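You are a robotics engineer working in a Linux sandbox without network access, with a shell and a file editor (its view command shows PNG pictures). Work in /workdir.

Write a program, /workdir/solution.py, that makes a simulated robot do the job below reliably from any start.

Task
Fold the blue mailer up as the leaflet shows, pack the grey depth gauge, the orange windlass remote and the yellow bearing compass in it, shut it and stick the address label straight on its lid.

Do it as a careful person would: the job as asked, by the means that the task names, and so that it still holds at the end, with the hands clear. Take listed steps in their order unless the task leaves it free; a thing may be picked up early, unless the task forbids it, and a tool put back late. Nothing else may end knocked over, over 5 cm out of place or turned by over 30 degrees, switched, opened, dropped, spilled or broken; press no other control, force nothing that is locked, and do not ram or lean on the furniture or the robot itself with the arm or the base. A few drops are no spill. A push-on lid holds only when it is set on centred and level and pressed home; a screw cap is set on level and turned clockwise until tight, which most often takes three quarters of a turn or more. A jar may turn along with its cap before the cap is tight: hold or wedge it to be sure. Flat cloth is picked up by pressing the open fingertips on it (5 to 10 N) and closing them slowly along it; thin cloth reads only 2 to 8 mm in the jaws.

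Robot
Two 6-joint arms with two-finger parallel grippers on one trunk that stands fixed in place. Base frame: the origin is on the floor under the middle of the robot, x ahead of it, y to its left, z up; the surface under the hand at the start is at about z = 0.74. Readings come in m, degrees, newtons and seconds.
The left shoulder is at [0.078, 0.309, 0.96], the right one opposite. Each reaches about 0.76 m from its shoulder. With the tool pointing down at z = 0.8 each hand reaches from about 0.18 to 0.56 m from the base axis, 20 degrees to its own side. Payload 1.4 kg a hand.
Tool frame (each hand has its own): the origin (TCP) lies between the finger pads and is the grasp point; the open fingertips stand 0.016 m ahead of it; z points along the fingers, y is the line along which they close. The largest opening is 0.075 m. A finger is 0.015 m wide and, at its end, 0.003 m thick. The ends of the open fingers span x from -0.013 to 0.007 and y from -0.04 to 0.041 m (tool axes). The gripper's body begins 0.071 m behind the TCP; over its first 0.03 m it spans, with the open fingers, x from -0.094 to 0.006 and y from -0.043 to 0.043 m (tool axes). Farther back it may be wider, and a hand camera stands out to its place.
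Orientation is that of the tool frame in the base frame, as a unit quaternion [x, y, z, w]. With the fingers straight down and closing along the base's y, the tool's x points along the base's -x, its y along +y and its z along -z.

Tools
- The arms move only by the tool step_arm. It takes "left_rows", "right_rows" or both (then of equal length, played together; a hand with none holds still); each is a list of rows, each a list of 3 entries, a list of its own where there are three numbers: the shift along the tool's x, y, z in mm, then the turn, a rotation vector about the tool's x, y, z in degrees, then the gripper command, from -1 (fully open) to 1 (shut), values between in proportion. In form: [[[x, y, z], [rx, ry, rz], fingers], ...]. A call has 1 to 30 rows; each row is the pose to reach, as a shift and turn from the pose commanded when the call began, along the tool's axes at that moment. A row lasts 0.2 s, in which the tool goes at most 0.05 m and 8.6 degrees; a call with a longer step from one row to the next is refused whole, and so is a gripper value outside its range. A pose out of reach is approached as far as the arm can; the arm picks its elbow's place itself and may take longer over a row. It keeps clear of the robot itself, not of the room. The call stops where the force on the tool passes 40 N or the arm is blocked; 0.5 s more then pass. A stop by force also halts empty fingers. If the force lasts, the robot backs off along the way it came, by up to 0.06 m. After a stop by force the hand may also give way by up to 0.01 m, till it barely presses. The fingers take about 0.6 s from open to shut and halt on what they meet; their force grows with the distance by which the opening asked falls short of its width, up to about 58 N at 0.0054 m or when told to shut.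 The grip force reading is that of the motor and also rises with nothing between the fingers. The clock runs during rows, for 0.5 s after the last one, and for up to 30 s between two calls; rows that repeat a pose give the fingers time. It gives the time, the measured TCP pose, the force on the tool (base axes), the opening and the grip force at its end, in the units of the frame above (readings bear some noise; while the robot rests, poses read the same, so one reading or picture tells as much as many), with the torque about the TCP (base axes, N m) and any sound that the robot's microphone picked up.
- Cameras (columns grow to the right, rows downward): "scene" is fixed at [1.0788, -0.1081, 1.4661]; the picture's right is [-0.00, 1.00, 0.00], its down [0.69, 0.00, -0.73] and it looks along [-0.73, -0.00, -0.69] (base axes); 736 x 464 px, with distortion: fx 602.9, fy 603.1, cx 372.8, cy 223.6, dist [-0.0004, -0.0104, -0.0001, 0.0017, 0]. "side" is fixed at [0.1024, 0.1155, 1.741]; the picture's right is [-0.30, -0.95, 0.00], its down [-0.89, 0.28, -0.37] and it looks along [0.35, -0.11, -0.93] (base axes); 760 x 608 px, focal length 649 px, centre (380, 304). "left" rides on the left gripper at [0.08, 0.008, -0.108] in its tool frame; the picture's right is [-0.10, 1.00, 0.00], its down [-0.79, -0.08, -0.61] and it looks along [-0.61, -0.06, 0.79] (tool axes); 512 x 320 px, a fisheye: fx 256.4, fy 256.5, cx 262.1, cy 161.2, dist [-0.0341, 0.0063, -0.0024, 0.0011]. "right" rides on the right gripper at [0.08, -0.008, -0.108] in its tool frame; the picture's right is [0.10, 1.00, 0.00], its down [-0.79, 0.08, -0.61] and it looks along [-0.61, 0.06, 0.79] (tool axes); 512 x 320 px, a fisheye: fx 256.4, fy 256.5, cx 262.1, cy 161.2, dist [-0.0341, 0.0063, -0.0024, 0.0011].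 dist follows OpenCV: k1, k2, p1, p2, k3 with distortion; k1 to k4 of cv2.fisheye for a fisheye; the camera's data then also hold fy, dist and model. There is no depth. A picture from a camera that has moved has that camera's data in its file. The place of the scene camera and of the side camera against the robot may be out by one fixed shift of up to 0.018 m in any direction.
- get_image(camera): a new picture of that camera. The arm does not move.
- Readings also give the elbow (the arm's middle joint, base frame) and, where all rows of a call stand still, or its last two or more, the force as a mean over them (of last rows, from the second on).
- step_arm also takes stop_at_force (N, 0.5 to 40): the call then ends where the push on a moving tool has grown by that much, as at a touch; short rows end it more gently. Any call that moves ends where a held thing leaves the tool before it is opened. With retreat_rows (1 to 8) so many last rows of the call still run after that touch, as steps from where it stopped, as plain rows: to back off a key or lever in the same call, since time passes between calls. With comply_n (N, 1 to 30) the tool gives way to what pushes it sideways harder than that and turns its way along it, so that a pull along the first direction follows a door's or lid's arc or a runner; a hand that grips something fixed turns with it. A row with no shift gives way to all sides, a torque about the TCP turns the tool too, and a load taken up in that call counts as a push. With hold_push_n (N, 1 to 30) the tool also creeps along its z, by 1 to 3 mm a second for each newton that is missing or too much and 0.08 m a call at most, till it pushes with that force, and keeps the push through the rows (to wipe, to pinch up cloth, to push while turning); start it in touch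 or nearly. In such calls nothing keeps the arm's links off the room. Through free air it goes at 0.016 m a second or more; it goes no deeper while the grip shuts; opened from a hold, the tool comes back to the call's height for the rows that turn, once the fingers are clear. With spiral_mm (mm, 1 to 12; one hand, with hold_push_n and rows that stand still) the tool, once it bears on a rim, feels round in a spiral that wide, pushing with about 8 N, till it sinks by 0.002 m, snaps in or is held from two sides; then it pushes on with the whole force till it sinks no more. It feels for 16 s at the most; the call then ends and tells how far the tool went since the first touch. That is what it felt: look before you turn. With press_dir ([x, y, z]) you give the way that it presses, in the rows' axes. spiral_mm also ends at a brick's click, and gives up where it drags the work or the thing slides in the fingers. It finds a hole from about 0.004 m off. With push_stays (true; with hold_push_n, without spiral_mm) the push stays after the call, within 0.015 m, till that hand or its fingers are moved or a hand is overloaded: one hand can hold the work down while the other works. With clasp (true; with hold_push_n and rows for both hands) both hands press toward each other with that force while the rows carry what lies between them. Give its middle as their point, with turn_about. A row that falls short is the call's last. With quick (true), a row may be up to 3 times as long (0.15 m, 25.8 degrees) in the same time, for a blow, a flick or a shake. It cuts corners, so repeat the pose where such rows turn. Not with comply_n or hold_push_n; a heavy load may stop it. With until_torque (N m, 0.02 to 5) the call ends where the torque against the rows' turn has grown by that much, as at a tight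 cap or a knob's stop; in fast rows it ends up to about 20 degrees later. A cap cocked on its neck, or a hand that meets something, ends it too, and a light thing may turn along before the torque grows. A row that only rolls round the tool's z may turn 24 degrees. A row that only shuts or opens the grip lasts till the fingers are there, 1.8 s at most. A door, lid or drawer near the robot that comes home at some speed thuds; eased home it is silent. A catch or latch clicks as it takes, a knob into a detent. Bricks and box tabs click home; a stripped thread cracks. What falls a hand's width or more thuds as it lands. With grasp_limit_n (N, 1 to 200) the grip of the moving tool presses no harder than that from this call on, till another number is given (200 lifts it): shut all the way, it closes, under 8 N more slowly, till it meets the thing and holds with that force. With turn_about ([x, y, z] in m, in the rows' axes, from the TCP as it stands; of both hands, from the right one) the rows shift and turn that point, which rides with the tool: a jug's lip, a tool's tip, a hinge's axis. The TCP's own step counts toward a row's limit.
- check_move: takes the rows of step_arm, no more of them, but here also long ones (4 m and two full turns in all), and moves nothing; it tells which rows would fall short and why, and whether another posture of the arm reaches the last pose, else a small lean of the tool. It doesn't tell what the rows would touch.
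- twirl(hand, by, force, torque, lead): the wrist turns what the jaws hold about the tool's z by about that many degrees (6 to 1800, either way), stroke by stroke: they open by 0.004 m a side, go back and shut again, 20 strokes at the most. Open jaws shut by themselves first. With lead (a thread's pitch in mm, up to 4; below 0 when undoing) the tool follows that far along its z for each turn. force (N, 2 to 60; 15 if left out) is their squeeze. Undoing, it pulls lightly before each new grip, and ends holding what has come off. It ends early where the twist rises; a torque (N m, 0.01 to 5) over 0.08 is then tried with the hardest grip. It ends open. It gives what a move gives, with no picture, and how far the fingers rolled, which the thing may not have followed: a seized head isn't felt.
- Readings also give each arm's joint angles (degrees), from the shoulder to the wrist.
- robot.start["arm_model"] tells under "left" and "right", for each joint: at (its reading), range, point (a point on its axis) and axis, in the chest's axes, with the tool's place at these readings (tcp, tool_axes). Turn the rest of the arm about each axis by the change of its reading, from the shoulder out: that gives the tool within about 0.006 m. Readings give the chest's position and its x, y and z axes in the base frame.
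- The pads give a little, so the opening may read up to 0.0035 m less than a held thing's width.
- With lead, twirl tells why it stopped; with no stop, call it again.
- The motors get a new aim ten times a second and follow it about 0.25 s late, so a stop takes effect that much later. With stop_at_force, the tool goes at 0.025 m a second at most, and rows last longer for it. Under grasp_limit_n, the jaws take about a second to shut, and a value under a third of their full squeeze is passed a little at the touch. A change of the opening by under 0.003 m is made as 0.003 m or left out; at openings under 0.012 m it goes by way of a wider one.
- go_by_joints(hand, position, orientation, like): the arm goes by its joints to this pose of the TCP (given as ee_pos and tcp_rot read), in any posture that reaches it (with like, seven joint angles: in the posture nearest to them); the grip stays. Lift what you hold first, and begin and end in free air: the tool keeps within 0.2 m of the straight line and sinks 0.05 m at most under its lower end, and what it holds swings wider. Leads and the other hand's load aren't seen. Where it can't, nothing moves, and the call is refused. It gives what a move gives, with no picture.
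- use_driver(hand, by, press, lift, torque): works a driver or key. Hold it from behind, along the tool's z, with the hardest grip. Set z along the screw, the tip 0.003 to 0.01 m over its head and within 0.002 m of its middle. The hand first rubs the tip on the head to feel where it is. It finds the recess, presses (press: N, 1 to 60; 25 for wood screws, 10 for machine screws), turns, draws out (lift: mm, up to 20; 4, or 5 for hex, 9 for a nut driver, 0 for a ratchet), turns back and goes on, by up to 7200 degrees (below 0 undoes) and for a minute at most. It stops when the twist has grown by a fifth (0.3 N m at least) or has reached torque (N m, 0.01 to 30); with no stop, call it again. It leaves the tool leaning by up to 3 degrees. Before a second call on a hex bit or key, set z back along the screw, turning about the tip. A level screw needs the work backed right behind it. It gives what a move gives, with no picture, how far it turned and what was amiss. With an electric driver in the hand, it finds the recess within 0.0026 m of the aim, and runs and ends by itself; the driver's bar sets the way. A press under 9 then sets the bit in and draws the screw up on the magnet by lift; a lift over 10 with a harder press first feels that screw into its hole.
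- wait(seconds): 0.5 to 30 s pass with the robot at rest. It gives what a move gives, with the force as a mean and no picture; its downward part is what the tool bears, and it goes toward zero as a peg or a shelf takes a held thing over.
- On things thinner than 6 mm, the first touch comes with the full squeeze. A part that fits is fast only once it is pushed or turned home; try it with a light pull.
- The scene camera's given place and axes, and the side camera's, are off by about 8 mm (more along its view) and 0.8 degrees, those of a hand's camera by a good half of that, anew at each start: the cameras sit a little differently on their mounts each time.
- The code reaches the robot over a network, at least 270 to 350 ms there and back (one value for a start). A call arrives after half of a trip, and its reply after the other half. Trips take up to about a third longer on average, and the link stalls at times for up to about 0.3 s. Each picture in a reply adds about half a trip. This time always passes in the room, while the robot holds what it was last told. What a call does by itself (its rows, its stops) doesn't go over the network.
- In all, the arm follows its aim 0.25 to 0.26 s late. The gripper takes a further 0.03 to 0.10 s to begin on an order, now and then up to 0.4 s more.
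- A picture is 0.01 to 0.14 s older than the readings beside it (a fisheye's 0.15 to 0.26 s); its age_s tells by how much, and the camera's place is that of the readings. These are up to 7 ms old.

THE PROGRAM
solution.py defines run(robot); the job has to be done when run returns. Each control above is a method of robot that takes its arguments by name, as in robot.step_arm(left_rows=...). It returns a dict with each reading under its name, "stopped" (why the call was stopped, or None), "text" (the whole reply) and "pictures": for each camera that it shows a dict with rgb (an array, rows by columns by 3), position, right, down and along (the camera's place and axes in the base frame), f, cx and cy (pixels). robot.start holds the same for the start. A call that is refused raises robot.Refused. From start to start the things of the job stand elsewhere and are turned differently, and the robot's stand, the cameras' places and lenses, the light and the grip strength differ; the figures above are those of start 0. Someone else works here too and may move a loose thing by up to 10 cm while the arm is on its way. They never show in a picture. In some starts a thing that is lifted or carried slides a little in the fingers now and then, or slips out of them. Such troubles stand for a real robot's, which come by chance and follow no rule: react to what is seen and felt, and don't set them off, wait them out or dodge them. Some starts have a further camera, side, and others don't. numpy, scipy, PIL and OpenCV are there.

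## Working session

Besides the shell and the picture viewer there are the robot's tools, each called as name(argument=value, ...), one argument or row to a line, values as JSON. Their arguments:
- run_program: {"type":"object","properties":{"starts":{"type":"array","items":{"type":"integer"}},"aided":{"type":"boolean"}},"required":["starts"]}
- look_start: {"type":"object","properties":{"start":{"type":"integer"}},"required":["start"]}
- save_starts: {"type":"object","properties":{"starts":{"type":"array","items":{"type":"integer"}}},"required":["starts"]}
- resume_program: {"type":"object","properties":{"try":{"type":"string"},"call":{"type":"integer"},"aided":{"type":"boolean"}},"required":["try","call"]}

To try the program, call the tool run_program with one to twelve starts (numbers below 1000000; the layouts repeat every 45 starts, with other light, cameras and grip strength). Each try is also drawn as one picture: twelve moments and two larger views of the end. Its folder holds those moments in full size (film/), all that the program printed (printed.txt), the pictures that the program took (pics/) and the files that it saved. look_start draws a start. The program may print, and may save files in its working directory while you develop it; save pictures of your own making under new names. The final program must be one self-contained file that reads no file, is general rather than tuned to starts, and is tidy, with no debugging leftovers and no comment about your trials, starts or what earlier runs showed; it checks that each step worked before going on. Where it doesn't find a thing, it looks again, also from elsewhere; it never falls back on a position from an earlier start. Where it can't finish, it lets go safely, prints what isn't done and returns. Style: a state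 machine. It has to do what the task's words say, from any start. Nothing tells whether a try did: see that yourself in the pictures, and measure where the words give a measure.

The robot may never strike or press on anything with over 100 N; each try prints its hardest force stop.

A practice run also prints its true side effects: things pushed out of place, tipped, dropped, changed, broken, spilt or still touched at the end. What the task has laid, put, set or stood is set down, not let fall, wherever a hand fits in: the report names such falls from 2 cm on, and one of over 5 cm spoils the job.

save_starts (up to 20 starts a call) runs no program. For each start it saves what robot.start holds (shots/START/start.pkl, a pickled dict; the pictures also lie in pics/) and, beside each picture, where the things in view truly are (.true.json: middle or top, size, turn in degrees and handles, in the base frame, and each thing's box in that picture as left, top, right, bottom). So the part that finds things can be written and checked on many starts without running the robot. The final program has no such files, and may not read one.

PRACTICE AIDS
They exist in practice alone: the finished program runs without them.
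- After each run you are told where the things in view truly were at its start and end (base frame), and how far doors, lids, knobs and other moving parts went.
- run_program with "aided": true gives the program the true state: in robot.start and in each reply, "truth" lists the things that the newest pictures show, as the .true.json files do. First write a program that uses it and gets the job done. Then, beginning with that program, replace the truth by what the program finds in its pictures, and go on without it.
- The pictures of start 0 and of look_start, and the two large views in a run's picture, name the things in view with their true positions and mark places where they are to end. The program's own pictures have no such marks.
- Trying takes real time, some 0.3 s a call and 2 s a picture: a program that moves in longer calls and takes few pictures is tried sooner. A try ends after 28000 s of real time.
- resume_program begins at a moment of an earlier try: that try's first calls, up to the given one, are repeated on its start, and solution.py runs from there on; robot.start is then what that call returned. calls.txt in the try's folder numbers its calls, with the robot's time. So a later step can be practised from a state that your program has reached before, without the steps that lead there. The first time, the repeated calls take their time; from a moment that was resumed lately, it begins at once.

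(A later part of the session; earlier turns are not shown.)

```bash
cd /workdir/dev; cat p25_view.py p30_fit.py p40_arm.py
```

```text
# ---------------------------------------------------------------- pictures

COLOURS = {'wood': (0.27, -0.3), 'green': (-0.31, -0.13), 'blue': (-0.4, 0.35), 'teal': (-0.7, 0.12),
           'orange': (0.66, -0.76), 'yellow': (0.17, -1.1), 'grey': (-0.03, -0.02)}
SHADES = list(COLOURS) + ['dark', 'white', 'unseen']


class View:
    """A picture, its lens and the place of its camera."""

    def __init__(self, picture):
        self.rgb = np.asarray(picture['rgb'])
        self.size = np.array(self.rgb.shape[1::-1])
        self.focal = np.array([picture['f'], picture.get('fy') or picture['f']], float)
        self.centre = np.array([picture['cx'], picture['cy']], float)
        self.fisheye = picture.get('model') == 'fisheye'
        self.dist = np.zeros(5) if picture.get('dist') is None else np.array(picture['dist'], float)
        u, _, vt = np.linalg.svd(np.array([picture['right'], picture['down'], picture['along']], float).T)
        self.pose = frame(u @ vt, picture['position'])
        self.slack = np.zeros((6, 0))
        self.robot = np.zeros((0, 4))
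        self.mask = np.zeros(self.rgb.shape[:2], np.uint8)
        self.smooth = cv2.GaussianBlur(self.rgb.astype(np.float32), (0, 0), 0.7)
        red, green, blue = np.moveaxis(self.smooth, 2, 0)
        self.blueness = (blue - red) / (blue + red + 20)
        self.light = np.log(red + green + blue + 30)
        self.shades = None

    @property
    def eye(self):
        return self.pose[:3, 3]

    def lens(self, local):
        """Pixels of points that are given in the camera's own frame."""
        x, y, z = np.moveaxis(local, -1, 0)
        k = self.dist
        if self.fisheye:
            r = np.hypot(x, y) + 1e-12
            t = np.minimum(np.arctan2(r, z), 1.6)
            s = t * (1 + t ** 2 * (k[0] + t ** 2 * (k[1] + t ** 2 * (k[2] + t ** 2 * k[3])))) / r
            x, y = x * s, y * s
        else:
            x, y = x / np.maximum(z, 0.01), y / np.maximum(z, 0.01)
            r2 = np.minimum(x * x + y * y, 1.0)
            s = 1 + r2 * (k[0] + r2 * (k[1] + r2 * k[4]))
            x, y = (x * s + 2 * k[2] * x * y + k[3] * (r2 + 2 * x * x),
                    y * s + 2 * k[3] * x * y + k[2] * (r2 + 2 * y * y))
        return np.stack([x, y], -1) * self.focal + self.centre

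    def project(self, points):
        return self.lens((np.asarray(points, float) - self.eye) @ self.pose[:3, :3])

    def shows(self, pixels, margin=3):
        inside = ((pixels > margin) & (pixels < self.size - 1 - margin)).all(-1)
        x, y = np.moveaxis(np.clip(pixels, 0, self.size - 1).round().astype(int), -1, 0)
        return inside & (self.mask[y, x] == 0)

    def sample(self, image, pixels):
        pixels = pixels.astype(np.float32)
        return cv2.remap(image, pixels[..., 0], pixels[..., 1], cv2.INTER_LINEAR, borderMode=cv2.BORDER_REPLICATE)

    def hidden(self, points):
        """Whether the robot's arms or base stand between the camera and these points."""
        rays = points - self.eye
        length = np.linalg.norm(rays, axis=1)
        rays = rays / length[:, None]
        balls = self.robot[:, :3] - self.eye
        along = rays @ balls.T
        miss = (balls ** 2).sum(1) - along ** 2
        blocked = ((miss < self.robot[:, 3] ** 2) & (along > 0) & (along < length[:, None])).any(1)
        ends = (np.array([BASE[0] - BASE[1], BASE[0] + BASE[1]]) - self.eye)[:, None] / (rays + 1e-12)
        enter, leave = ends.min(0).max(1), ends.max(0).min(1)
        return blocked | ((enter < leave) & (enter > 0) & (enter < length))

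    def classify(self):
        """For each pixel the index of its shade; COLOURS holds the logarithms of red and of blue over green."""
        tint = np.log((self.smooth[..., ::2] + 8) / (self.smooth[..., 1:2] + 8))
        shades = np.argmin([size(tint - colour) for colour in COLOURS.values()], 0)
        grey, level = shades == SHADES.index('grey'), self.smooth.mean(2)
        shades[grey & (level < 125)], shades[grey & (level > 180)] = SHADES.index('dark'), SHADES.index('white')
        unseen, local = self.mask.copy(), (self.robot[:, :3] - self.eye) @ self.pose[:3, :3]
        for centre, radius in zip(local, self.robot[:, 3]):
            if centre[2] > radius:
                cv2.circle(unseen, self.lens(centre).round().astype(int), int(self.focal[0] * radius / size(centre)), 1, -1)
        return np.where(unseen, SHADES.index('unseen'), shades)

    def evidence(self, own, other):
        """For each pixel: 1 where it has one of the own shades, -1 where it has one of the other ones, else 0."""
        if self.shades is None:
            self.shades = self.classify()
        return np.array([(shade in own) - (shade in other) for shade in SHADES], np.float32)[self.shades]

    def from_above(self, image, height, xs, ys):
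        """The image as it lies on a level plane; 0 where the view does not show the plane."""
        grid = vector(xs[:, None], ys, height)
        pixels = self.project(grid)
        return self.sample(image, pixels) * (self.shows(pixels) & ((grid - self.eye) @ self.pose[:3, 2] > 0.02))


# ---------------------------------------------------------------- the mailer in pictures

def outline_samples(step=0.004):
    """Points on the panels' outlines: panel, place, outward normal, and whether the edge is a cut one."""
    polygons = [p[3].astype(np.float32) for p in PANELS.values()]
    rows = []
    for index, polygon in enumerate(polygons):
        for a, b in zip(polygon, np.roll(polygon, -1, 0)):
            length = float(np.linalg.norm(b - a))
            normal = np.array([b[1] - a[1], a[0] - b[0]]) / length
            count = max(1, int(length / step))
            for t in (np.arange(count) + 0.5) / count:
                u, v = a + t * (b - a)
                notch, tab = abs(v) < 0.012 and u < -0.12, abs(v) > 0.24 and 0.02 < abs(u) < 0.045
                beside = tuple(float(c) for c in (u, v) + normal * 0.0005)
                cut = all(cv2.pointPolygonTest(p, beside, False) < 0 for p in polygons)
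                far = tuple(float(c) for c in (u, v) + normal * 0.005)
                slit = cut and any(cv2.pointPolygonTest(p, far, False) >= 0 for p in polygons)
                if not notch and not tab:
                    rows.append((index, u, v, *normal, cut, slit))
    rows = np.array(rows)
    return rows[:, 0].astype(int), rows[:, 1:3], rows[:, 3:5], rows[:, 5] > 0, rows[:, 6] > 0


def carried_by():
    """[i, j]: whether panel i moves when the crease of panel j is folded."""
    table = np.zeros((len(NAMES), len(NAMES)), bool)
    for i, name in enumerate(NAMES):
        while name is not None:
            table[i, NAMES.index(name)] = True
            name = PANELS[name][0]
    return table


def outline_bounds():
    """For each panel the half planes (nx, ny, offset) that bound it."""
    bounds = np.zeros((len(NAMES), max(len(p[3]) for p in PANELS.values()), 3))
    for index, (_, _, _, outline) in enumerate(PANELS.values()):
        hull = cv2.convexHull(outline.astype(np.float32))[:, 0].astype(float)
        for k, (a, b) in enumerate(zip(hull, np.roll(hull, -1, 0))):
            normal = unit((b[1] - a[1], a[0] - b[0]))
            bounds[index, k] = *normal, normal @ a
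    return bounds


SAMPLE_PANEL, SAMPLE_PLACE, SAMPLE_NORMAL, SAMPLE_CUT, SAMPLE_SLIT = outline_samples()
CARRIED, BOUNDS = carried_by(), outline_bounds()


def first_hits(frames, eye, points):
    """Where the rays through these points first meet a panel: the share of the way (inf for none), the panel."""
    rotation, origin = frames[:, :3, :3], frames[:, :3, 3]
    start = np.einsum('pi,pij->pj', eye - origin, rotation)
    rays = (points - eye) @ rotation
    with np.errstate(divide='ignore', invalid='ignore'):
        share = (CARD / 2 - start[:, None, 2]) / rays[..., 2]
        place = start[:, None, :2] + share[..., None] * rays[..., :2]
        inside = (place @ BOUNDS[..., :2].transpose(0, 2, 1) <= BOUNDS[:, None, :, 2] + 1e-9).all(2)
    share = np.where(inside & (share > 0), share, np.inf)
    return share.min(0), share.argmin(0)


def visible_edges(view, frames):
    """Edge samples that the view should show: index, place, outward direction, and whether card lies behind."""
    m = frames[SAMPLE_PANEL]
    middle = np.einsum('nij,nj->ni', m[:, :3, :2], SAMPLE_PLACE) + m[:, :3, 2] * CARD / 2 + m[:, :3, 3]
    normal = np.einsum('nij,nj->ni', m[:, :3, :2], SAMPLE_NORMAL)
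    face = m[:, :3, 2]
    distance = np.linalg.norm(middle - view.eye, axis=1)
    out = np.cross(np.cross(face, normal), middle - view.eye)
    out *= (np.sign((out * normal).sum(1) + 1e-12) / np.linalg.norm(out, axis=1))[:, None]
    facing = (face * (view.eye - middle)).sum(1) / distance
    corner = middle + scaled(face, np.sign(np.where(SAMPLE_CUT, facing, (face * out).sum(1))) * CARD / 2)
    pixel = (distance / view.focal[0])[:, None]
    beyond, other = first_hits(frames, view.eye, corner + out * 3.5 * pixel)
    before = first_hits(frames, view.eye, middle - normal * 0.001)[0]
    clear = 1 - 0.004 / distance
    backed = np.isfinite(beyond)
    beside = np.where(SAMPLE_SLIT[:, None], normal * 0.005, out * 0.0007)
    slit = ~backed & np.isfinite(first_hits(frames, view.eye, middle + beside)[0])
    askew = abs((frames[other, :3, 2] * face).sum(1)) < 0.85
    keep = (~slit & (distance > 0.06) & (abs(facing) * 0.05 > 7 * pixel[:, 0]) & (before > clear) & (beyond > clear) & view.shows(view.project(corner), 5)
            & (~backed | (SAMPLE_CUT & askew & (beyond > 1 + 0.006 / distance))))
    index = np.flatnonzero(keep)
    index = index[~view.hidden(corner[index])]
    return index, corner[index], out[index], backed[index]


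def find_edges(view, pixels, normals, reach, backed):
    """For each line across an edge: how far out the picture shows the edge (nan where it does not)."""
    spacing = np.maximum(reach / 16, 0.4)[:, None]
    steps = np.arange(-24, 25) * spacing
    lines = pixels[:, None] + steps[..., None] * normals[:, None]
    blue, light = view.sample(view.blueness, lines), view.sample(view.light, lines)
    steps, inner, outer = steps[:, 7:-7], blue[:, :-14], blue[:, 14:]
    fall = (blue[:, 5:-9] - blue[:, 9:-5]) * ((inner > 0.12) & (outer < 0.6 * inner - 0.08))
    shade = abs(light[:, 5:-9] - light[:, 9:-5]) * ((inner > 0.12) & (outer > 0.12))
    strength = np.where(backed[:, None], shade, fall) * (abs(steps) <= reach[:, None] + spacing)
    strength *= view.shows(lines[:, 7:-7])
    best = np.clip((strength * (1 - 0.4 * (steps / reach[:, None]) ** 2)).argmax(1), 1, steps.shape[1] - 2)
    rows = np.arange(len(best))
    a, b, c = strength[rows, best - 1], strength[rows, best], strength[rows, best + 1]
    offset = steps[rows, best] + spacing[:, 0] * np.clip(0.5 * (a - c) / (a - 2 * b + c - 1e-9), -1, 1)
    return np.where((b > 0.06) & (b >= a) & (b >= c), offset, np.nan)


class Fit:
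    """Moves the mailer, its folds and the cameras, each within its doubt, till the edges match the pictures."""

    def __init__(self, mailer, views, place_doubt, fold_doubt, rounds=9):
        self.start, self.views, self.place_doubt = mailer, [copy.copy(view) for view in views], place_doubt
        self.fold_doubt = np.array([fold_doubt.get(name, 0.0) for name in NAMES[1:]])
        self.start_poses = [view.pose for view in views]
        self.bounds = np.cumsum([0, place_doubt.shape[1], len(self.fold_doubt)] + [v.slack.shape[1] for v in views])
        self.x = np.zeros(self.bounds[-1])
        self.mailer = mailer
        for k in range(rounds):
            self.improve(3 * 0.6 ** k if k < rounds - 2 else 0)

    def part(self, k):
        return slice(self.bounds[k], self.bounds[k + 1])

    def measure(self, k, frames, width):
        """Rows of the linear problem for one view."""
        view = self.views[k]
        index, points, out, backed = visible_edges(view, frames)
        if not len(index):
            return np.zeros((0, len(self.x))), *np.zeros((4, 0))
        pixels = view.project(points)
        slope = np.stack([view.project(points + a * 1e-5) - pixels for a in (X, Y, Z)], 2) * 1e5
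        along = np.einsum('nij,nj->ni', slope, np.cross(out, points - view.eye))
        normals = along[:, ::-1] * (1, -1) / np.linalg.norm(along, axis=1)[:, None]
        normals *= np.sign(np.einsum('ni,nij,nj->n', normals, slope, out))[:, None]
        pull = np.einsum('ni,nij->nj', normals, slope)
        lever = np.c_[pull, np.cross(points, pull)]
        creases = twist(carry(frames, CREASE_POINTS), turned(frames, CREASE_AXES))
        rows = np.zeros((len(index), len(self.x)))
        rows[:, self.part(0)] = lever @ self.place_doubt
        rows[:, self.part(1)] = (lever @ creases.T * CARRIED[SAMPLE_PANEL[index]])[:, 1:] * np.radians(self.fold_doubt)
        rows[:, self.part(2 + k)] = -lever @ view.slack
        reach = np.clip(width * np.linalg.norm(rows, axis=1), 2.5, 45)
        noise = np.hypot(0.4, 0.0005 * np.linalg.norm(pull, axis=1)) * np.where(backed, 1.7, 1)
        return rows, find_edges(view, pixels, normals, reach, backed), np.maximum(noise, reach / 5), index, backed

    def improve(self, width):
        frames = self.mailer.frames()
        parts = [self.measure(k, frames, width) for k in range(len(self.views))]
        rows, offsets, noise, index, backed = (np.concatenate(column) for column in zip(*parts))
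        found = np.isfinite(offsets)
        rows, offsets, noise = rows[found], offsets[found], noise[found]
        step = np.zeros(len(self.x))
        for scale in (3, 2, 1.5, 1.2, 1):
            weight = 0.25 / noise ** 2 / (1 + ((offsets - rows @ step) / (scale * noise)) ** 2)
            self.information = (rows.T * weight) @ rows
            step = np.linalg.solve(self.information + np.eye(len(step)), (rows.T * weight) @ offsets - self.x)
        self.x += step
        self.spread = np.sqrt(np.diag(np.linalg.inv(self.information + np.eye(len(step)))))
        matched = np.zeros(len(found), bool)
        matched[found] = abs(offsets - rows @ step) < 2 * noise
        self.panel, self.matched, self.backed = SAMPLE_PANEL[index.astype(int)], matched, backed > 0
        folds = np.array(list(self.start.folds.values())) + self.x[self.part(1)] * self.fold_doubt
        self.mailer = Mailer(twisted(self.start.place, self.place_doubt @ self.x[self.part(0)]), zip(NAMES[1:], folds))
        for k, view in enumerate(self.views):
            view.pose = twisted(self.start_poses[k], view.slack @ self.x[self.part(2 + k)])

    @property
    def quality(self):
        """The share of the expected outline that the pictures show where it should be."""
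        return self.matched[~self.backed].sum() / max(30, (~self.backed).sum())

    @property
    def score(self):
        return (np.where(self.matched, 1, -1) * np.where(self.backed, 0.5, 1)).sum()

    def shows(self, name):
        """Whether the pictures pin down the angle of a crease."""
        k = NAMES.index(name)
        own = self.matched[CARRIED[self.panel, k]]
        return own.sum() >= max(12, 0.55 * len(own)) and self.spread[self.part(1)][k - 1] * self.fold_doubt[k - 1] < 1.4


def insight(view, frames, name):
    """How much a view would tell of the angle of a crease."""
    k = NAMES.index(name)
    index, points, out, backed = visible_edges(view, frames)
    own = CARRIED[SAMPLE_PANEL[index], k]
    motion = cross(turned(frames[k], CREASE_AXES[k]), points - carry(frames[k], CREASE_POINTS[k]))
    rates = np.minimum(abs((motion * out).sum(1)) / size(points - view.eye), 0.15)
    return (rates ** 2 * np.where(backed, 0.25, 1))[own].sum() * min(1.0, (~own & ~backed).sum() / 100)


def panel_loops():
    """The panels' outlines with their long sides cut up, for lenses that bend them: panel and place of each point."""
    rows = [(index, *(a + t * (b - a)), CARD / 2) for index, (_, _, _, outline) in enumerate(PANELS.values())
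            for a, b in zip(outline, np.roll(outline, -1, 0)) for t in np.arange(0, 1, 1 / math.ceil(size(b - a) / 0.05))]
    rows = np.array(rows)
    return rows[:, 0].astype(int), rows[:, 1:]


LOOP_PANEL, LOOP_PLACE = panel_loops()


def coverage(views, mailers):
    """For each of the mailers: by how much its silhouettes in the views cover more blue than other colours."""
    points = np.array([carry(mailer.frames()[LOOP_PANEL], LOOP_PLACE) for mailer in mailers])
    scores, cuts = np.zeros(len(mailers)), np.flatnonzero(np.diff(LOOP_PANEL)) + 1
    for view in views:
        evidence = cv2.resize(view.evidence(['blue'], ['wood', 'green', 'grey', 'dark', 'white']), None, fx=1 / 3, fy=1 / 3,
                              interpolation=cv2.INTER_AREA)
        area = (3 * max(size(points.mean((0, 1)) - view.eye), 0.2) / view.focal[0]) ** 2
        for k, pixels in enumerate(np.clip((view.project(points) - 1) / 3, -3000, 3000)):
            mask = np.zeros(evidence.shape, np.uint8)
            for loop in np.split((8 * pixels).astype(np.int32), cuts):
                cv2.fillPoly(mask, [loop], 1, shift=3)
            scores[k] += area * evidence[mask > 0].sum()
    return scores


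def seek(views, mailer, metres, degrees, ranges, random):
    """The mailer, moved so far at the most and with folds within their ranges, that best covers the blue."""
    def guess(x, y, yaw, *folds):
        return Mailer(mailer.place @ frame(turn(Z, yaw), (x, y, 0)), mailer.folds | dict(zip(ranges, folds)))

    bounds = [(-metres, metres)] * 2 + [(-degrees, degrees)] + list(ranges.values())
    best = optimise(lambda tries: coverage(views, [guess(*row) for row in tries]), *zip(*bounds), random, 90, 9)[0]
    return guess(*best)


# ---------------------------------------------------------------- moving the arms

STIFFNESS = np.radians([80, 80, 80, 10, 10, 10.0])
FRICTION = np.array([0.16, 0.38, 0.25, 0.24, 0.26, 0.22])
SLACK = np.array([0.15, 0.15, 0.2, 0.25, 0.2, 0.25])
SAG = np.array([0, 0.05, 0.08, 0.45, 0.28, 0])
LINK_MASSES = np.array([0, 1.2, 0.98, 0.47, 0.36, 0.6])
LINK_CENTRES = np.array([(0, 0, 0), (0, 0, 0.13), (0.12, 0, 0.05), (0.06, 0, 0.05), (0.03, 0, 0), (0.08, 0, 0)])


class Setback(Exception):
    """A step did not go as it should."""


def gravity_torque(frames):
    borne = np.triu(np.ones((6, 6))) * LINK_MASSES
    centres = borne @ carry(frames[..., :6, :, :], LINK_CENTRES)
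    twists = joint_twists(frames)
    return -9.81 * (twists[..., 2] * borne.sum(1) + (twists[..., 3:] * cross(centres, Z)).sum(-1))


class Step:
    """A true pose of the tool with its opening, and the force that the point `at` is to exert there.

    `card` is the mailer as it will then be, `touch` names the panels that the fingers may touch, and `told` is the
    opening asked for where it differs from the one expected. A step that is `loose` does not move with the mailer.
    """

    loose = False

    def __init__(self, pose, opening, force=(0, 0, 0), at=None, card=None, touch=(), told=None, moment=(0, 0, 0)):
        self.pose, self.opening, self.force, self.moment = pose, opening, np.asarray(force, float), np.asarray(moment, float)
        self.at = carry(pose, (0, 0, TIP)) if at is None else at
        self.card, self.touch, self.told = card, touch, opening if told is None else told

    def boosted(self, factor):
        return Step(self.pose, self.opening, self.force * factor, self.at, self.card, self.touch, self.told, self.moment)

    def moved(self, m):
        m = np.eye(4) if self.loose else m
        return Step(m @ self.pose, self.opening, turned(m, self.force), carry(m, self.at), self.card, self.touch, self.told,
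                    turned(m, self.moment))

    def yielding(self, frames):
        """How far each joint's aim has to lie beyond its place for the force."""
        return (joint_torques(frames, self.at, self.force) + (joint_twists(frames)[..., 3:] * self.moment[..., None, :]).sum(-1)) / STIFFNESS


class Arm:
    """One arm: what it was last told, and how its readings relate to where it truly is."""

    def __init__(self, hand, reading):
        self.hand = hand
        self.nominal, self.true = Linkage(hand), Linkage(hand)
        self.read(reading)
        self.aim, self.grip = self.reading.copy(), self.opening
        self.errors = np.array([np.zeros(6), SAG])
        self.mount = np.eye(4)
        self.seen, self.trim, self.heading, self.load, self.bias = np.zeros((5, 6))
        self.goal, self.step, self.adrift = self.reading.copy(), None, False

    def read(self, reading):
        self.reading = self.nominal.solve(pose_of(self.hand, reading))[0]
        self.opening = reading[self.hand + '_opening']
        self.squeeze = reading[self.hand + '_grasp_force']
        self.force = np.array(reading[self.hand + '_ft_force'])

    def error(self, q):
        """How far the joints truly are from these readings: by a fixed amount, and by the weight on each."""
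        return self.errors[0] + self.errors[1] * gravity_torque(self.nominal.frames(q)) + self.seen

    def joints_at(self, q):
        return q + self.error(q)

    def reading_at(self, joints):
        return joints - self.error(joints - self.errors[0])

    @property
    def joints(self):
        return self.joints_at(self.reading)

    @property
    def pose(self):
        return self.true.tool(self.joints)

    @property
    def meant(self):
        """The true pose that the arm was last sent to."""
        return self.true.tool(self.joints_at(self.goal))

    def row(self, goal, load, opening):
        """The aim that brings the joints to goal against their friction and a load."""
        self.heading = np.where(abs(goal - self.goal) > 0.02, np.sign(goal - self.goal), self.heading)
        self.goal, self.load = goal, load
        return np.clip(goal + load + self.trim + FRICTION * self.heading, JOINT_LOW + 0.3, JOINT_HIGH - 0.3), opening

    def resync(self):
        self.aim, self.goal = self.reading.copy(), self.reading.copy()
        self.heading, self.load = np.zeros((2, 6))
        self.adrift = True


class Motion:
    """Plays steps on the robot and keeps both arms' state."""

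    def __init__(self, robot):
        self.robot, self.reply, self.clicks = robot, robot.start, 0
        self.arms = {hand: Arm(hand, robot.start) for hand in SIDE}

    def order(self, tool, **arguments):
        try:
            self.reply = reply = getattr(self.robot, tool)(**arguments)
        except self.robot.Refused as refusal:
            for arm in self.arms.values():
                arm.resync()
            raise Setback(f'a move was refused: {refusal}')
        self.clicks += sum(line.count('click') for line in reply['text'].splitlines() if line.startswith('heard'))
        for arm in self.arms.values():
            arm.read(reply)

    def wait(self, seconds):
        self.order('wait', seconds=seconds)

    def anchor(self, hand):
        """In free air: tells the robot outright where the arm is to be, so that both count their moves from there."""
        arm = self.arms[hand]
        arm.resync()
        pose = arm.nominal.tool(arm.aim)
        self.order('go_by_joints', hand=hand, position=pose[:3, 3].tolist(), like=self.reply[hand + '_joint angles'],
                   orientation=Rotation.from_matrix(pose[:3, :3]).as_quat().tolist())
        arm.trim, arm.adrift = np.zeros(6), False

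    def rows_for(self, paths, speed, rate):
        """The rows for each hand, and for each row the number of the step that it leads to."""
        rows, numbers, shares = {hand: [] for hand in paths}, [], np.linspace(0, 1, 5)[:, None]
        for k in range(max(len(path) for path in paths.values())):
            legs, count = {}, 1
            for hand, path in paths.items():
                arm, step = self.arms[hand], path[min(k, len(path) - 1)]
                joints = arm.true.solve(step.pose)[0]
                goal, load = arm.reading_at(joints), step.yielding(arm.true.frames(joints))
                arm.bias = arm.bias * load.any()
                load = load + arm.bias
                legs[hand] = (arm.goal, goal, arm.load, load, step.told)
                for extra, most, most_turn in ((0, speed, rate), (1, 0.035, 6.5)):
                    poses = arm.nominal.tool((arm.goal + extra * arm.load) * (1 - shares) + (goal + extra * load) * shares)
                    way, angle = 4 * np.max(apart(poses[:-1], poses[1:]), axis=1)
                    count = max(count, math.ceil(max(way / most, angle / most_turn) - 0.01))
            for hand, (a, b, load_a, load_b, opening) in legs.items():
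                for t in np.arange(1, count + 1) / count:
                    rows[hand].append(self.arms[hand].row(a + t * (b - a), load_a + t * (load_b - load_a), opening))
            numbers += [k] * count
        return rows, numbers

    def play(self, paths, speed=0.03, rate=6.5, slips=0, **options):
        """Goes through the steps of one or both hands.

        speed (m) and rate (degrees) are the most for one row; slips is how often a hold may be lost on the way.
        """
        rows, numbers = self.rows_for(paths, speed, rate)
        for k in range(0, len(numbers), 30):
            call = {}
            for hand, aims in rows.items():
                arm = self.arms[hand]
                back = inverse(arm.nominal.tool(arm.aim))
                moves = [(back @ arm.nominal.tool(q), opening) for q, opening in aims[k:k + 30]]
                call[hand + '_rows'] = [[(m[:3, 3] * 1000).tolist(), np.degrees(rotvec(m[:3, :3])).tolist(),
                                         float(np.clip(1 - 2 * opening / OPEN, -1, 1))] for m, opening in moves]
                arm.aim, arm.grip = aims[k:k + 30][-1]
            self.order('step_arm', **call, **options)
            if self.reply['stopped'] or 'out of reach' in self.reply['text']:
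                holds = {hand: [arm.step] for hand, arm in self.arms.items() if hand not in paths and arm.load.any()}
                for hand in SIDE if self.reply['stopped'] else paths:
                    self.arms[hand].resync()
                slip = re.search(r'row (\d+).*left the tool', self.reply['stopped'] or '')
                if slip and slips:
                    rest = {hand: path[min(numbers[k + int(slip[1]) - 1], len(path) - 1):] for hand, path in paths.items()}
                    return self.play(rest | holds, speed, rate, slips - 1, **options)
                raise Setback(self.reply['stopped'] or 'the arm fell short of a pose')
        for hand, path in paths.items():
            self.arms[hand].step = path[-1]

    def move(self, hand, steps, **options):
        self.play({hand: steps if isinstance(steps, list) else [steps]}, **options)

    def bear(self, hand, steps, boost=1.0, **options):
        """Goes through steps that push on something, with as much more or less force as it takes to keep up."""
        arm = self.arms[hand]
        for step in steps:
            self.move(hand, step.boosted(boost), **options)
            if size(step.force) > 0.5:
                torques = joint_torques(arm.true.frames(arm.joints), step.at, step.force)
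                lack = torques @ (arm.goal - arm.reading) / (torques @ (torques / STIFFNESS))
                boost = float(np.clip(boost + 0.5 * lack, 0.3, 2.2))
        return boost

    def follow(self, paths, within=0.0015, **options):
        """Goes through the steps one by one, and makes up for what the hands lag behind them."""
        for steps in zip(*paths.values()):
            for attempt in range(3):
                self.play({name: [step] for name, step in zip(paths, steps)}, **options)
                late = [arm for arm in map(self.arms.get, paths) if size(carry(arm.pose, (0, 0, TIP)) - carry(arm.meant, (0, 0, TIP))) > within]
                if not late:
                    break
                for arm in late:
                    arm.bias = np.clip(arm.bias + 0.7 * (arm.goal - arm.reading), -3, 3)

    def settle(self, hands, within=0.0012):
        """In free air: takes up what the joints still lack of their goal."""
        for attempt in range(3):
            paths = {}
            for hand in hands:
                arm = self.arms[hand]
                pose, (way, angle) = arm.meant, apart(arm.pose, arm.meant)
                lack = arm.goal - arm.reading
                if abs(lack).max() > 4:
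                    arm.resync()
                    paths[hand] = [Step(pose, arm.grip)]
                elif way > within or angle > 0.6:
                    arm.trim = np.clip(arm.trim + 0.8 * lack, -2, 2)
                    arm.goal = np.where(abs(lack) > 0.08, arm.reading, arm.goal)
                    paths[hand] = [Step(pose, arm.grip)]
            if not paths:
                return
            self.play(paths)
```

```bash
cd /workdir/dev; cat p42_room.py p44_things.py p45_eyes.py
```

```text
# ---------------------------------------------------------------- keeping clear
# Margins are scaled so that 0 is a touch or a limit and 1 is comfortable.

BERTH = np.r_[np.clip(0.25 * (TIP - SHUT_HAND[:, 2]), 0.004, 0.012), np.full(sum(len(b) for _, b in ARM), 0.015)]
FINGERS, FINGERTIPS = np.flatnonzero(JAW), np.flatnonzero(SHUT_HAND[:, 2] > 0.005)
FAR = 0.03


def nearby(columns, corners):
    """The indices of the balls, given as rows of x, y, z and radius, that may be near the hull of the corners."""
    low, high = corners.min(0) - FAR, corners.max(0) + FAR
    near = np.flatnonzero(columns[2] - columns[3] < high[2])
    for k in (1, 0):
        near = near[abs(columns[k, near] - (low[k] + high[k]) / 2) - columns[3, near] < (high[k] - low[k]) / 2]
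    return near


def clearance(balls, others):
    """The least gap between each of a stack of sets of balls and one other set."""
    if others.ndim > 2:
        return ball_gap(balls, others)
    columns = balls.reshape(-1, 4).T.astype(np.float32, order='C')
    gaps = np.full(columns.shape[1], 2 * FAR)
    for radius in np.unique(others[:, 3]):
        centres = others[others[:, 3] == radius, :3].astype(np.float32)
        near = nearby(columns, np.vstack([centres - radius, centres + radius]))
        own = columns.take(near, 1)
        squares = (np.c_[-2 * centres, (centres ** 2).sum(1)] @ np.vstack([own[:3], np.ones_like(own[0])])).min(0)
        gaps[near] = np.minimum(gaps[near], np.sqrt(abs(squares + (own[:3] ** 2).sum(0))) - radius - own[3])
    return gaps.reshape(balls.shape[:-1]).min(-1)


def card_gaps(balls, frames, spared=()):
    """For each ball the gap to the nearest panel; the panels that are spared do not count for the fingers."""
    columns, corners = balls.reshape(-1, 4).T.copy(), carry(frames[LOOP_PANEL], LOOP_PLACE)
    gaps, index = np.full(columns.shape[1], FAR), nearby(columns, corners)
    columns, finger = columns.take(index, 1), index % balls.shape[-2] < len(FINGERS)
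    for k, (name, m, bounds) in enumerate(zip(NAMES, frames, BOUNDS)):
        near = nearby(columns, corners[LOOP_PANEL == k])
        near = near[~finger[near]] if name in spared else near
        local = m[:3, :3].T @ (columns[:3].take(near, 1) - m[:3, 3:])
        beside, above = (bounds[:, :2] @ local[:2] - bounds[:, 2:]).max(0), abs(local[2] - CARD / 2) - CARD / 2
        gap = np.hypot(np.maximum(beside, 0), np.maximum(above, 0)) - columns[3, near]
        gaps[index[near]] = np.minimum(gaps[index[near]], gap)
    return gaps.reshape(balls.shape[:-1])


class Posture:
    """An arm at some true joint angles: where it is, and where the robot's own guard takes it to be."""

    def __init__(self, arm, joints, opening, load=0, held=None):
        aim = arm.reading_at(joints) + load
        frames = arm.true.frames(joints)
        self.margin = (joint_margin(aim) - 1.5) / 10
        self.balls, self.told = arm_balls(frames, opening), arm_balls(arm.nominal.frames(aim), opening)
        self.held = None if held is None else moved_balls(frames[..., 6, :, :], held)

    def margin_to(self, other):
        gap = np.minimum(clearance(self.balls, other.balls) - 0.002, clearance(self.told, other.told) - 0.007)
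        if self.held is not None:
            gap = np.minimum(gap, clearance(self.held, other.balls))
        return gap / 0.015


class Room:
    """What the arms must keep clear of: the table, the robot itself, and boxes around the things on the table."""

    def __init__(self):
        self.boxes = {}

    def add(self, name, place, half):
        corners = np.array([(x, y, z) for x in (-1, 1) for y in (-1, 1) for z in (-1, 1)]) * half
        self.boxes[name] = (inverse(place), np.array(half), carry(place, corners))

    def remove(self, *names):
        for name in names:
            self.boxes.pop(name, None)

    def gaps(self, balls):
        """For each ball the gap to the nearest box."""
        flat = balls.reshape(-1, 4)
        columns, gaps = flat.T.copy(), np.minimum(box_gaps(flat, *BASE), FAR)
        for back, half, corners in self.boxes.values():
            near = nearby(columns, corners)
            gaps[near] = np.minimum(gaps[near], box_gaps(moved_balls(back, flat[near]), (0, 0, 0), half))
        return gaps.reshape(balls.shape[:-1])

    def margins(self, posture, card, other, touch=(), moved=np.eye(4)):
        """[..., 6]: margins to the joints' ends, the robot, the other arm, the things, the table and the (moved) card."""
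        balls, told = posture.balls, posture.told[..., :HAND, :]
        own = np.minimum(box_gaps(told, *BASE).min(-1), ball_gap(told, posture.told[..., HAND:HAND + 6, :])) - 0.007
        things, table = self.gaps(balls) - 0.002, balls[..., 2] - balls[..., 3] - TABLE
        panels = card_gaps(moved_balls(inverse(moved), balls), card, touch)
        if touch:
            table[..., FINGERTIPS] = panels[..., FINGERTIPS] = 1
        things, table, panels = ((gaps / BERTH).min(-1) for gaps in (things, table, panels))
        if posture.held is not None:
            held = posture.held
            things = np.minimum(things, self.gaps(held).min(-1) / 0.012)
            table = np.minimum(table, (held[..., 2] - held[..., 3] - TABLE).min(-1) / 0.012)
            panels = np.minimum(panels, card_gaps(held, card).min(-1) / 0.012)
        return vector(posture.margin, own / 0.012, 2 if other is None else posture.margin_to(other), things, table, panels)

    def route(self, arm, end, opening, card, other, held=None):
        """True joint angles to go through from where the arm is to end, or None."""
        def margin(joints):
            return self.margins(Posture(arm, joints, opening, held=held), card, other)[..., 1:].min(-1)

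        ends = np.array([arm.joints_at(arm.goal), end])
        end_poses, end_margins = arm.true.tool(ends), margin(ends) - 0.15

        def clear(a, b):
            joints = np.linspace(a, b, int(abs(b - a).sum() / 2.5) + 3)
            way, angle = apart(arm.true.tool(joints)[:, None], end_poses)
            return (margin(joints) > np.minimum((end_margins + 12 * way + 0.01 * angle).min(1), 1.3)).all()

        if clear(*ends):
            return [end]
        random = np.random.default_rng(0)
        trees = [[[ends[0]]], [[end]]]
        for attempt in range(400):
            own, facing = trees[attempt % 2], trees[1 - attempt % 2]
            branch = own[int(random.random() ** 2 * len(own))]
            pose = arm.true.tool(branch[-1])
            way = unit(random.normal(size=3) * min(1.0, attempt / 20) + Z - pose[:3, 2]) * random.uniform(0.03, 0.2)
            joints, stretch = arm.true.solve(shift(*way) @ pose)
            if len(branch) > 1:
                joints[3:] += random.random() ** 2 * (facing[0][0] - joints)[3:]
            joints = np.clip(joints, JOINT_LOW + 10, JOINT_HIGH - 10)
            if stretch < 3 or not clear(branch[-1], joints):
                continue
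            own.append(branch + [joints])
            for far in sorted(facing, key=lambda b: abs(b[-1] - joints).sum())[:3]:
                if clear(joints, far[-1]):
                    path = own[-1] + far[::-1]
                    return (path[::-1] if attempt % 2 else path)[1:]
        return None


def optimise(rate, low, high, random, count=240, rounds=5):
    """The best of many tries within the bounds; rate gives the score of each row of a stack of them."""
    low, high = np.array(low, float), np.array(high, float)
    tries = random.uniform(low, high, (2 * count, len(low)))
    scores = rate(tries)
    for k in range(rounds):
        best = np.argsort(-scores)[:max(4, 30 >> k)]
        noise = random.normal(size=(count, len(low))) * (high - low) * 0.16 * 0.65 ** k
        new = np.clip(tries[random.choice(best, count)] + noise * (random.random(noise.shape) < 0.7), low, high)
        tries, scores = np.vstack([tries[best], new]), np.r_[scores[best], rate(new)]
    return tries[scores.argmax()], scores.max()


# ---------------------------------------------------------------- the things on the table

GROUND, GREYS = ('wood', 'green', 'blue'), ('grey', 'dark', 'white')
BOARD_TOP, FEEDER_TOP = TABLE + 0.009, TABLE + 0.075


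def rounded(length, width, radius, middle=0.0):
    """The outline of a rectangle with round corners, its length along x."""
    return np.array([(middle + sx * (length / 2 - radius) + radius * math.cos(a), sy * (width / 2 - radius) + radius * math.sin(a))
                     for k, (sx, sy) in enumerate(((1, 1), (-1, 1), (-1, -1), (1, -1)))
                     for a in np.radians(90 * k + np.linspace(5, 85, 5))])


class Shape:
    """How a thing looks: outlines that have its own shades, within others (or a rim) that have the other shades."""

    def __init__(self, outlines, height, own, other=GROUND, around=None, turns=180):
        self.outlines, self.height, self.own, self.other, self.around, self.turns = outlines, height, own, other, around, turns
        self.half = abs(np.vstack(outlines)).max(0)

    def patterns(self, yaw, cell):
        half = int((size(np.vstack(self.around or self.outlines)).max() + 0.026) / cell)
        inner, outer = np.zeros((2, 2 * half + 1, 2 * half + 1), np.uint8)
        for image, outlines in ((inner, self.outlines), (outer, self.around or ())):
            for outline in outlines:
                corners = (outline @ turn(Z, yaw)[:2, :2].T / cell + half)[:, ::-1]
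                cv2.fillPoly(image, [(8 * corners).round().astype(np.int32)], 1, shift=3)
        if not self.around:
            outer = cv2.dilate(inner, np.ones((9, 9), np.uint8))
        outer &= 1 - inner
        return np.float32(inner / inner.sum()), np.float32(-(outer / outer.sum()))

    def rim(self, count=48):
        """Evenly spaced points of the first outline, and its normals there."""
        loop = np.vstack([self.outlines[0], self.outlines[0][:1]])
        way = np.r_[0, np.cumsum(size(np.diff(loop, axis=0)))]
        points, ahead = (vector(*(np.interp(np.arange(count) * way[-1] / count + on, way, c) for c in loop.T), 0)
                         for on in (0, 1e-4))
        return points, unit(cross(ahead - points, Z))


FEEDER = (0.039, 0.118, 0.12)
BLANK = Shape([panel[3] for panel in PANELS.values()], 0, ['blue'], ['wood', 'green', 'teal', 'orange', 'yellow'], turns=360)
BOARD = Shape([rounded(0.28, 0.16, 0.002)], 0, ['green'], ['wood', 'blue'])
LABEL = Shape([rounded(0.09, 0.07, 0.001)], 0, ['white'], ['dark'], [rounded(*FEEDER[1:], 0.002, FEEDER[0])], 360)
LEAFLET = Shape([rounded(0.03, 0.42, 0.001, 0.015)], 0, GREYS, around=[rounded(0.055, 0.48, 0.001, 0.0025)], turns=360)
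LEAFLET_BOX = frame(turn(Y, 28)) @ shift(0.1, 0, 0.14)
ITEMS = {'grey depth gauge': Shape([rounded(0.075, 0.052, 0.006)], 0.018, GREYS),
         'orange windlass remote': Shape([rounded(0.1, 0.042, 0.006)], 0.018, ['orange']),
         'yellow bearing compass': Shape([rounded(0.056, 0.056, 0.028)], 0.019, ['yellow'], turns=1)}


def search(views, shape, level, cell=0.004, step=10, region=(-0.15, 1.0, -0.85, 0.8), yaws=None):
    """The place where the views best show a shape that stands at a level, and how well."""
    xs, ys = np.arange(*region[:2], cell), np.arange(*region[2:], cell)
    maps = np.array([view.from_above(view.evidence(shape.own, shape.other), level + shape.height / 2, xs, ys)
                     for view in views])
    evidence, best = (maps.sum(0) / np.maximum(abs(maps).sum(0), 1)).astype(np.float32), (-np.inf,)
    for yaw in range(*(yaws or (0, shape.turns)), step):
        inner, outer = (np.maximum(cv2.matchTemplate(np.pad(evidence, len(pattern) // 2), pattern, cv2.TM_CCORR), 0)
                        for pattern in shape.patterns(yaw, cell))
        _, score, _, (j, i) = cv2.minMaxLoc(inner * outer)
        best = max(best, (math.sqrt(score), yaw, xs[i], ys[j]))
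    return frame(turn(Z, best[1]), (best[2], best[3], level)), best[0]


def outline_match(views, shape, places, other=None, card=None):
    """How well the views show the shape's silhouette at each of the places, up to 1; card is what may hide it."""
    points, normals = shape.rim()
    places, middle = places[:, None], np.median(places, 0)
    total, count = 0, 0
    for view in views:
        eye = carry(inverse(frame(middle[:3, :3], middle[:3, 3])), view.eye)
        edge = points + scaled(Z, shape.height * (((eye - points) * normals).sum(1) < 0))
        seen = view.shows(view.project(carry(middle, edge))) & ~view.hidden(carry(middle, edge))
        if card is not None:
            seen &= first_hits(card, view.eye, carry(middle, edge + 0.004 * normals + 0.004 * Z))[0] > 0.995
        if seen.any():
            image = view.evidence(shape.own, other or shape.other)
            for out in (0.001, 0.0025, 0.004):
                inner, outer = (view.sample(image, view.project(carry(places, (edge + way * normals)[seen])))
                                for way in (-out, out))
                total, count = total + (inner - outer).sum(1), count + 2 * seen.sum()
    return total / max(count, 100) + np.zeros(len(places))


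def refine(views, shape, place, doubt, random, **options):
    """The best place within doubt (m along x, m along y, degrees) of the given one, and its match."""
    def places(tries):
        return place @ frame(turn(Z, tries[..., 2] * (shape.turns > 1)), tries * (1, 1, 0))

    best, match = optimise(lambda tries: outline_match(views, shape, places(tries), **options),
                           -np.array(doubt), doubt, random, 150, 7)
    return places(best), match


# ---------------------------------------------------------------- looking

def own_hand_mask(view, tool, opening):
    """Where a hand camera's picture shows the hand itself, or nothing."""
    finger = np.array([(0.007, 0, 0.016), (0.007, 0.003, 0.016), (-0.005, 0, 0.016), (-0.005, 0.003, 0.016),
                       (0.007, 0.007, -0.018), (0.007, 0.022, -0.055), (0.007, 0.022, -0.068), (0.007, 0, -0.068),
                       (-0.05, 0, -0.033), (-0.094, 0, -0.05), (-0.094, 0, -0.068)]) + (0, opening / 2, 0)
    palm = np.array([(x, y, z) for x in (-0.094, 0.008) for y in (-0.05, 0, 0.05) for z in (-0.062, -0.1)])
    mask = np.zeros(view.rgb.shape[:2], np.uint8)
    for part in (finger, finger * (1, -1, 1), palm):
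        cv2.fillConvexPoly(mask, cv2.convexHull(view.project(carry(tool, part)).round().astype(np.int32)), 1)
    rim = cv2.morphologyEx((view.smooth.max(2) < 14).astype(np.uint8), cv2.MORPH_OPEN, np.ones((5, 5), np.uint8))
    rim[:, 70:-70] = 0
    return cv2.dilate(mask | rim, np.ones((7, 7), np.uint8))


class Eyes:
    """Takes pictures with the cameras' corrected places, and calibrates the arms and cameras on the flat blank."""

    ERROR_DOUBT = np.array([(1, 1, 1, 3, 2.5, 2.5), (0, 0.05, 0.12, 0.2, 0.2, 0)])
    STAND_DOUBT = np.array([0.01, 0.008, 0.006, 0.01, 0.02, 0.001])
    MOUNT_DOUBT = np.array([0.004, 0.004, 0.008, 0.007, 0.007, 0.007])

    def __init__(self, motion):
        self.robot, self.arms = motion.robot, motion.arms
        self.fixed = {name: None for name in self.robot.start['pictures'] if name not in SIDE}
        self.calibrated, self.last = False, {}

    def arms_before(self, camera):
        margin = (0, 0, 0, 0.008 if self.calibrated else 0.02)
        return np.vstack([arm_balls(arm.true.frames(arm.joints), arm.opening) + margin
                          for hand, arm in self.arms.items() if hand != camera])

    def views(self, *cameras):
        return [self.view(camera) for camera in cameras]

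    def view(self, camera):
        view = self.last[camera] = View(self.robot.get_image(camera=camera)['pictures'][camera])
        view.camera, view.robot = camera, self.arms_before(camera)
        if camera in SIDE:
            arm = self.arms[camera]
            arm.seen = np.zeros(6)
            view.reading = arm.reading
            view.nominal = inverse(arm.nominal.tool(arm.reading)) @ view.pose
            view.pose = arm.pose @ view.nominal @ arm.mount
            view.mask = own_hand_mask(view, arm.pose, arm.opening)
            view.slack = (joint_twists(arm.true.frames(arm.joints)).T * np.radians(SLACK) if self.calibrated
                          else free_twists(view.eye, 0.012, 3))
        elif self.fixed[camera] is None:
            view.slack = free_twists(view.eye, 0.008, 0.6)
        else:
            view.pose, view.slack = self.fixed[camera], free_twists(view.eye, 0.001, 0.1)
        return view

    def imagine(self, hand, tool):
        """A view, but for its picture, as a hand's camera would have it."""
        view = copy.copy(self.last[hand])
        view.pose, view.robot = tool @ view.nominal @ self.arms[hand].mount, self.arms_before(hand)
        return view

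    def learn(self, fit):
        """Keeps what a fit shows of where each hand is."""
        for k, view in enumerate(fit.views):
            if view.camera in SIDE and abs(view.reading - self.arms[view.camera].reading).max() < 0.5:
                self.arms[view.camera].seen = SLACK * fit.x[fit.part(2 + k)]

    def calibrate(self, place, views):
        """Finds the joints' errors, the cameras' places and the blank's place, which it returns."""
        sights, fits = [], [Fit(Mailer(place), [view], np.zeros((6, 0)), {}, rounds=11) for view in views]
        views = [fit.views[0] for fit in fits]
        for view, fit in zip(views, fits):
            if view.camera in SIDE and fit.quality > 0.5:
                doubt = view.slack @ np.linalg.inv(fit.information[-6:, -6:] + np.eye(6)) @ view.slack.T
                frames = self.arms[view.camera].nominal.frames(view.reading)
                slack = joint_twists(frames).T * np.radians(SLACK)
                whiten = np.linalg.inv(np.linalg.cholesky(doubt + slack @ slack.T))
                sights.append((view, np.array([np.ones(6), gravity_torque(frames)]), whiten))

        def unpack(x):
            arms = {hand: (part[:12].reshape(2, 6) * self.ERROR_DOUBT + (0 * SAG, SAG),
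                           Linkage(hand, small_motion(part[12:18] * self.STAND_DOUBT)),
                           small_motion(part[18:] * self.MOUNT_DOUBT))
                    for hand, part in zip(SIDE, x[3:].reshape(2, 24))}
            return place @ frame(turn(Z, x[2]), (0.01 * x[0], 0.01 * x[1], 0)) @ inverse(place), arms

        def misfits(x):
            moved, arms = unpack(x)
            rows = []
            for view, terms, whiten in sights:
                errors, linkage, mount = arms[view.camera]
                camera = linkage.tool(view.reading + (errors * terms).sum(0)) @ view.nominal @ mount
                seen = moved @ view.pose
                off = rotvec(seen[:3, :3] @ camera[:3, :3].T)
                rows.append(whiten @ np.r_[seen[:3, 3] - camera[:3, 3] - cross(off, camera[:3, 3]), off])
            return np.array(rows)

        if len(sights) < 10:
            raise Setback('too few of the views show the blank')
        x, weights = np.zeros(51), np.ones((len(sights), 1))
        for _ in range(4):
            x = least_squares(lambda x: np.r_[(misfits(x) * weights).ravel(), x], x, max_nfev=6, x_scale=1.0).x
            sizes = np.sqrt((misfits(x) ** 2).mean(1))
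            weights = 1 / np.sqrt(1 + (sizes[:, None] / 1.5) ** 4)
        good = [view.camera for (view, _, _), misfit in zip(sights, sizes) if misfit < 2]
        if min(good.count(hand) for hand in SIDE) < 5:
            raise Setback('the views of the blank do not agree')
        moved, arms = unpack(x)
        for hand, arm in self.arms.items():
            arm.errors, arm.true, arm.mount = arms[hand]
        for view in views:
            if view.camera in self.fixed:
                self.fixed[view.camera] = moved @ view.pose
        self.calibrated = True
        return moved @ place
```

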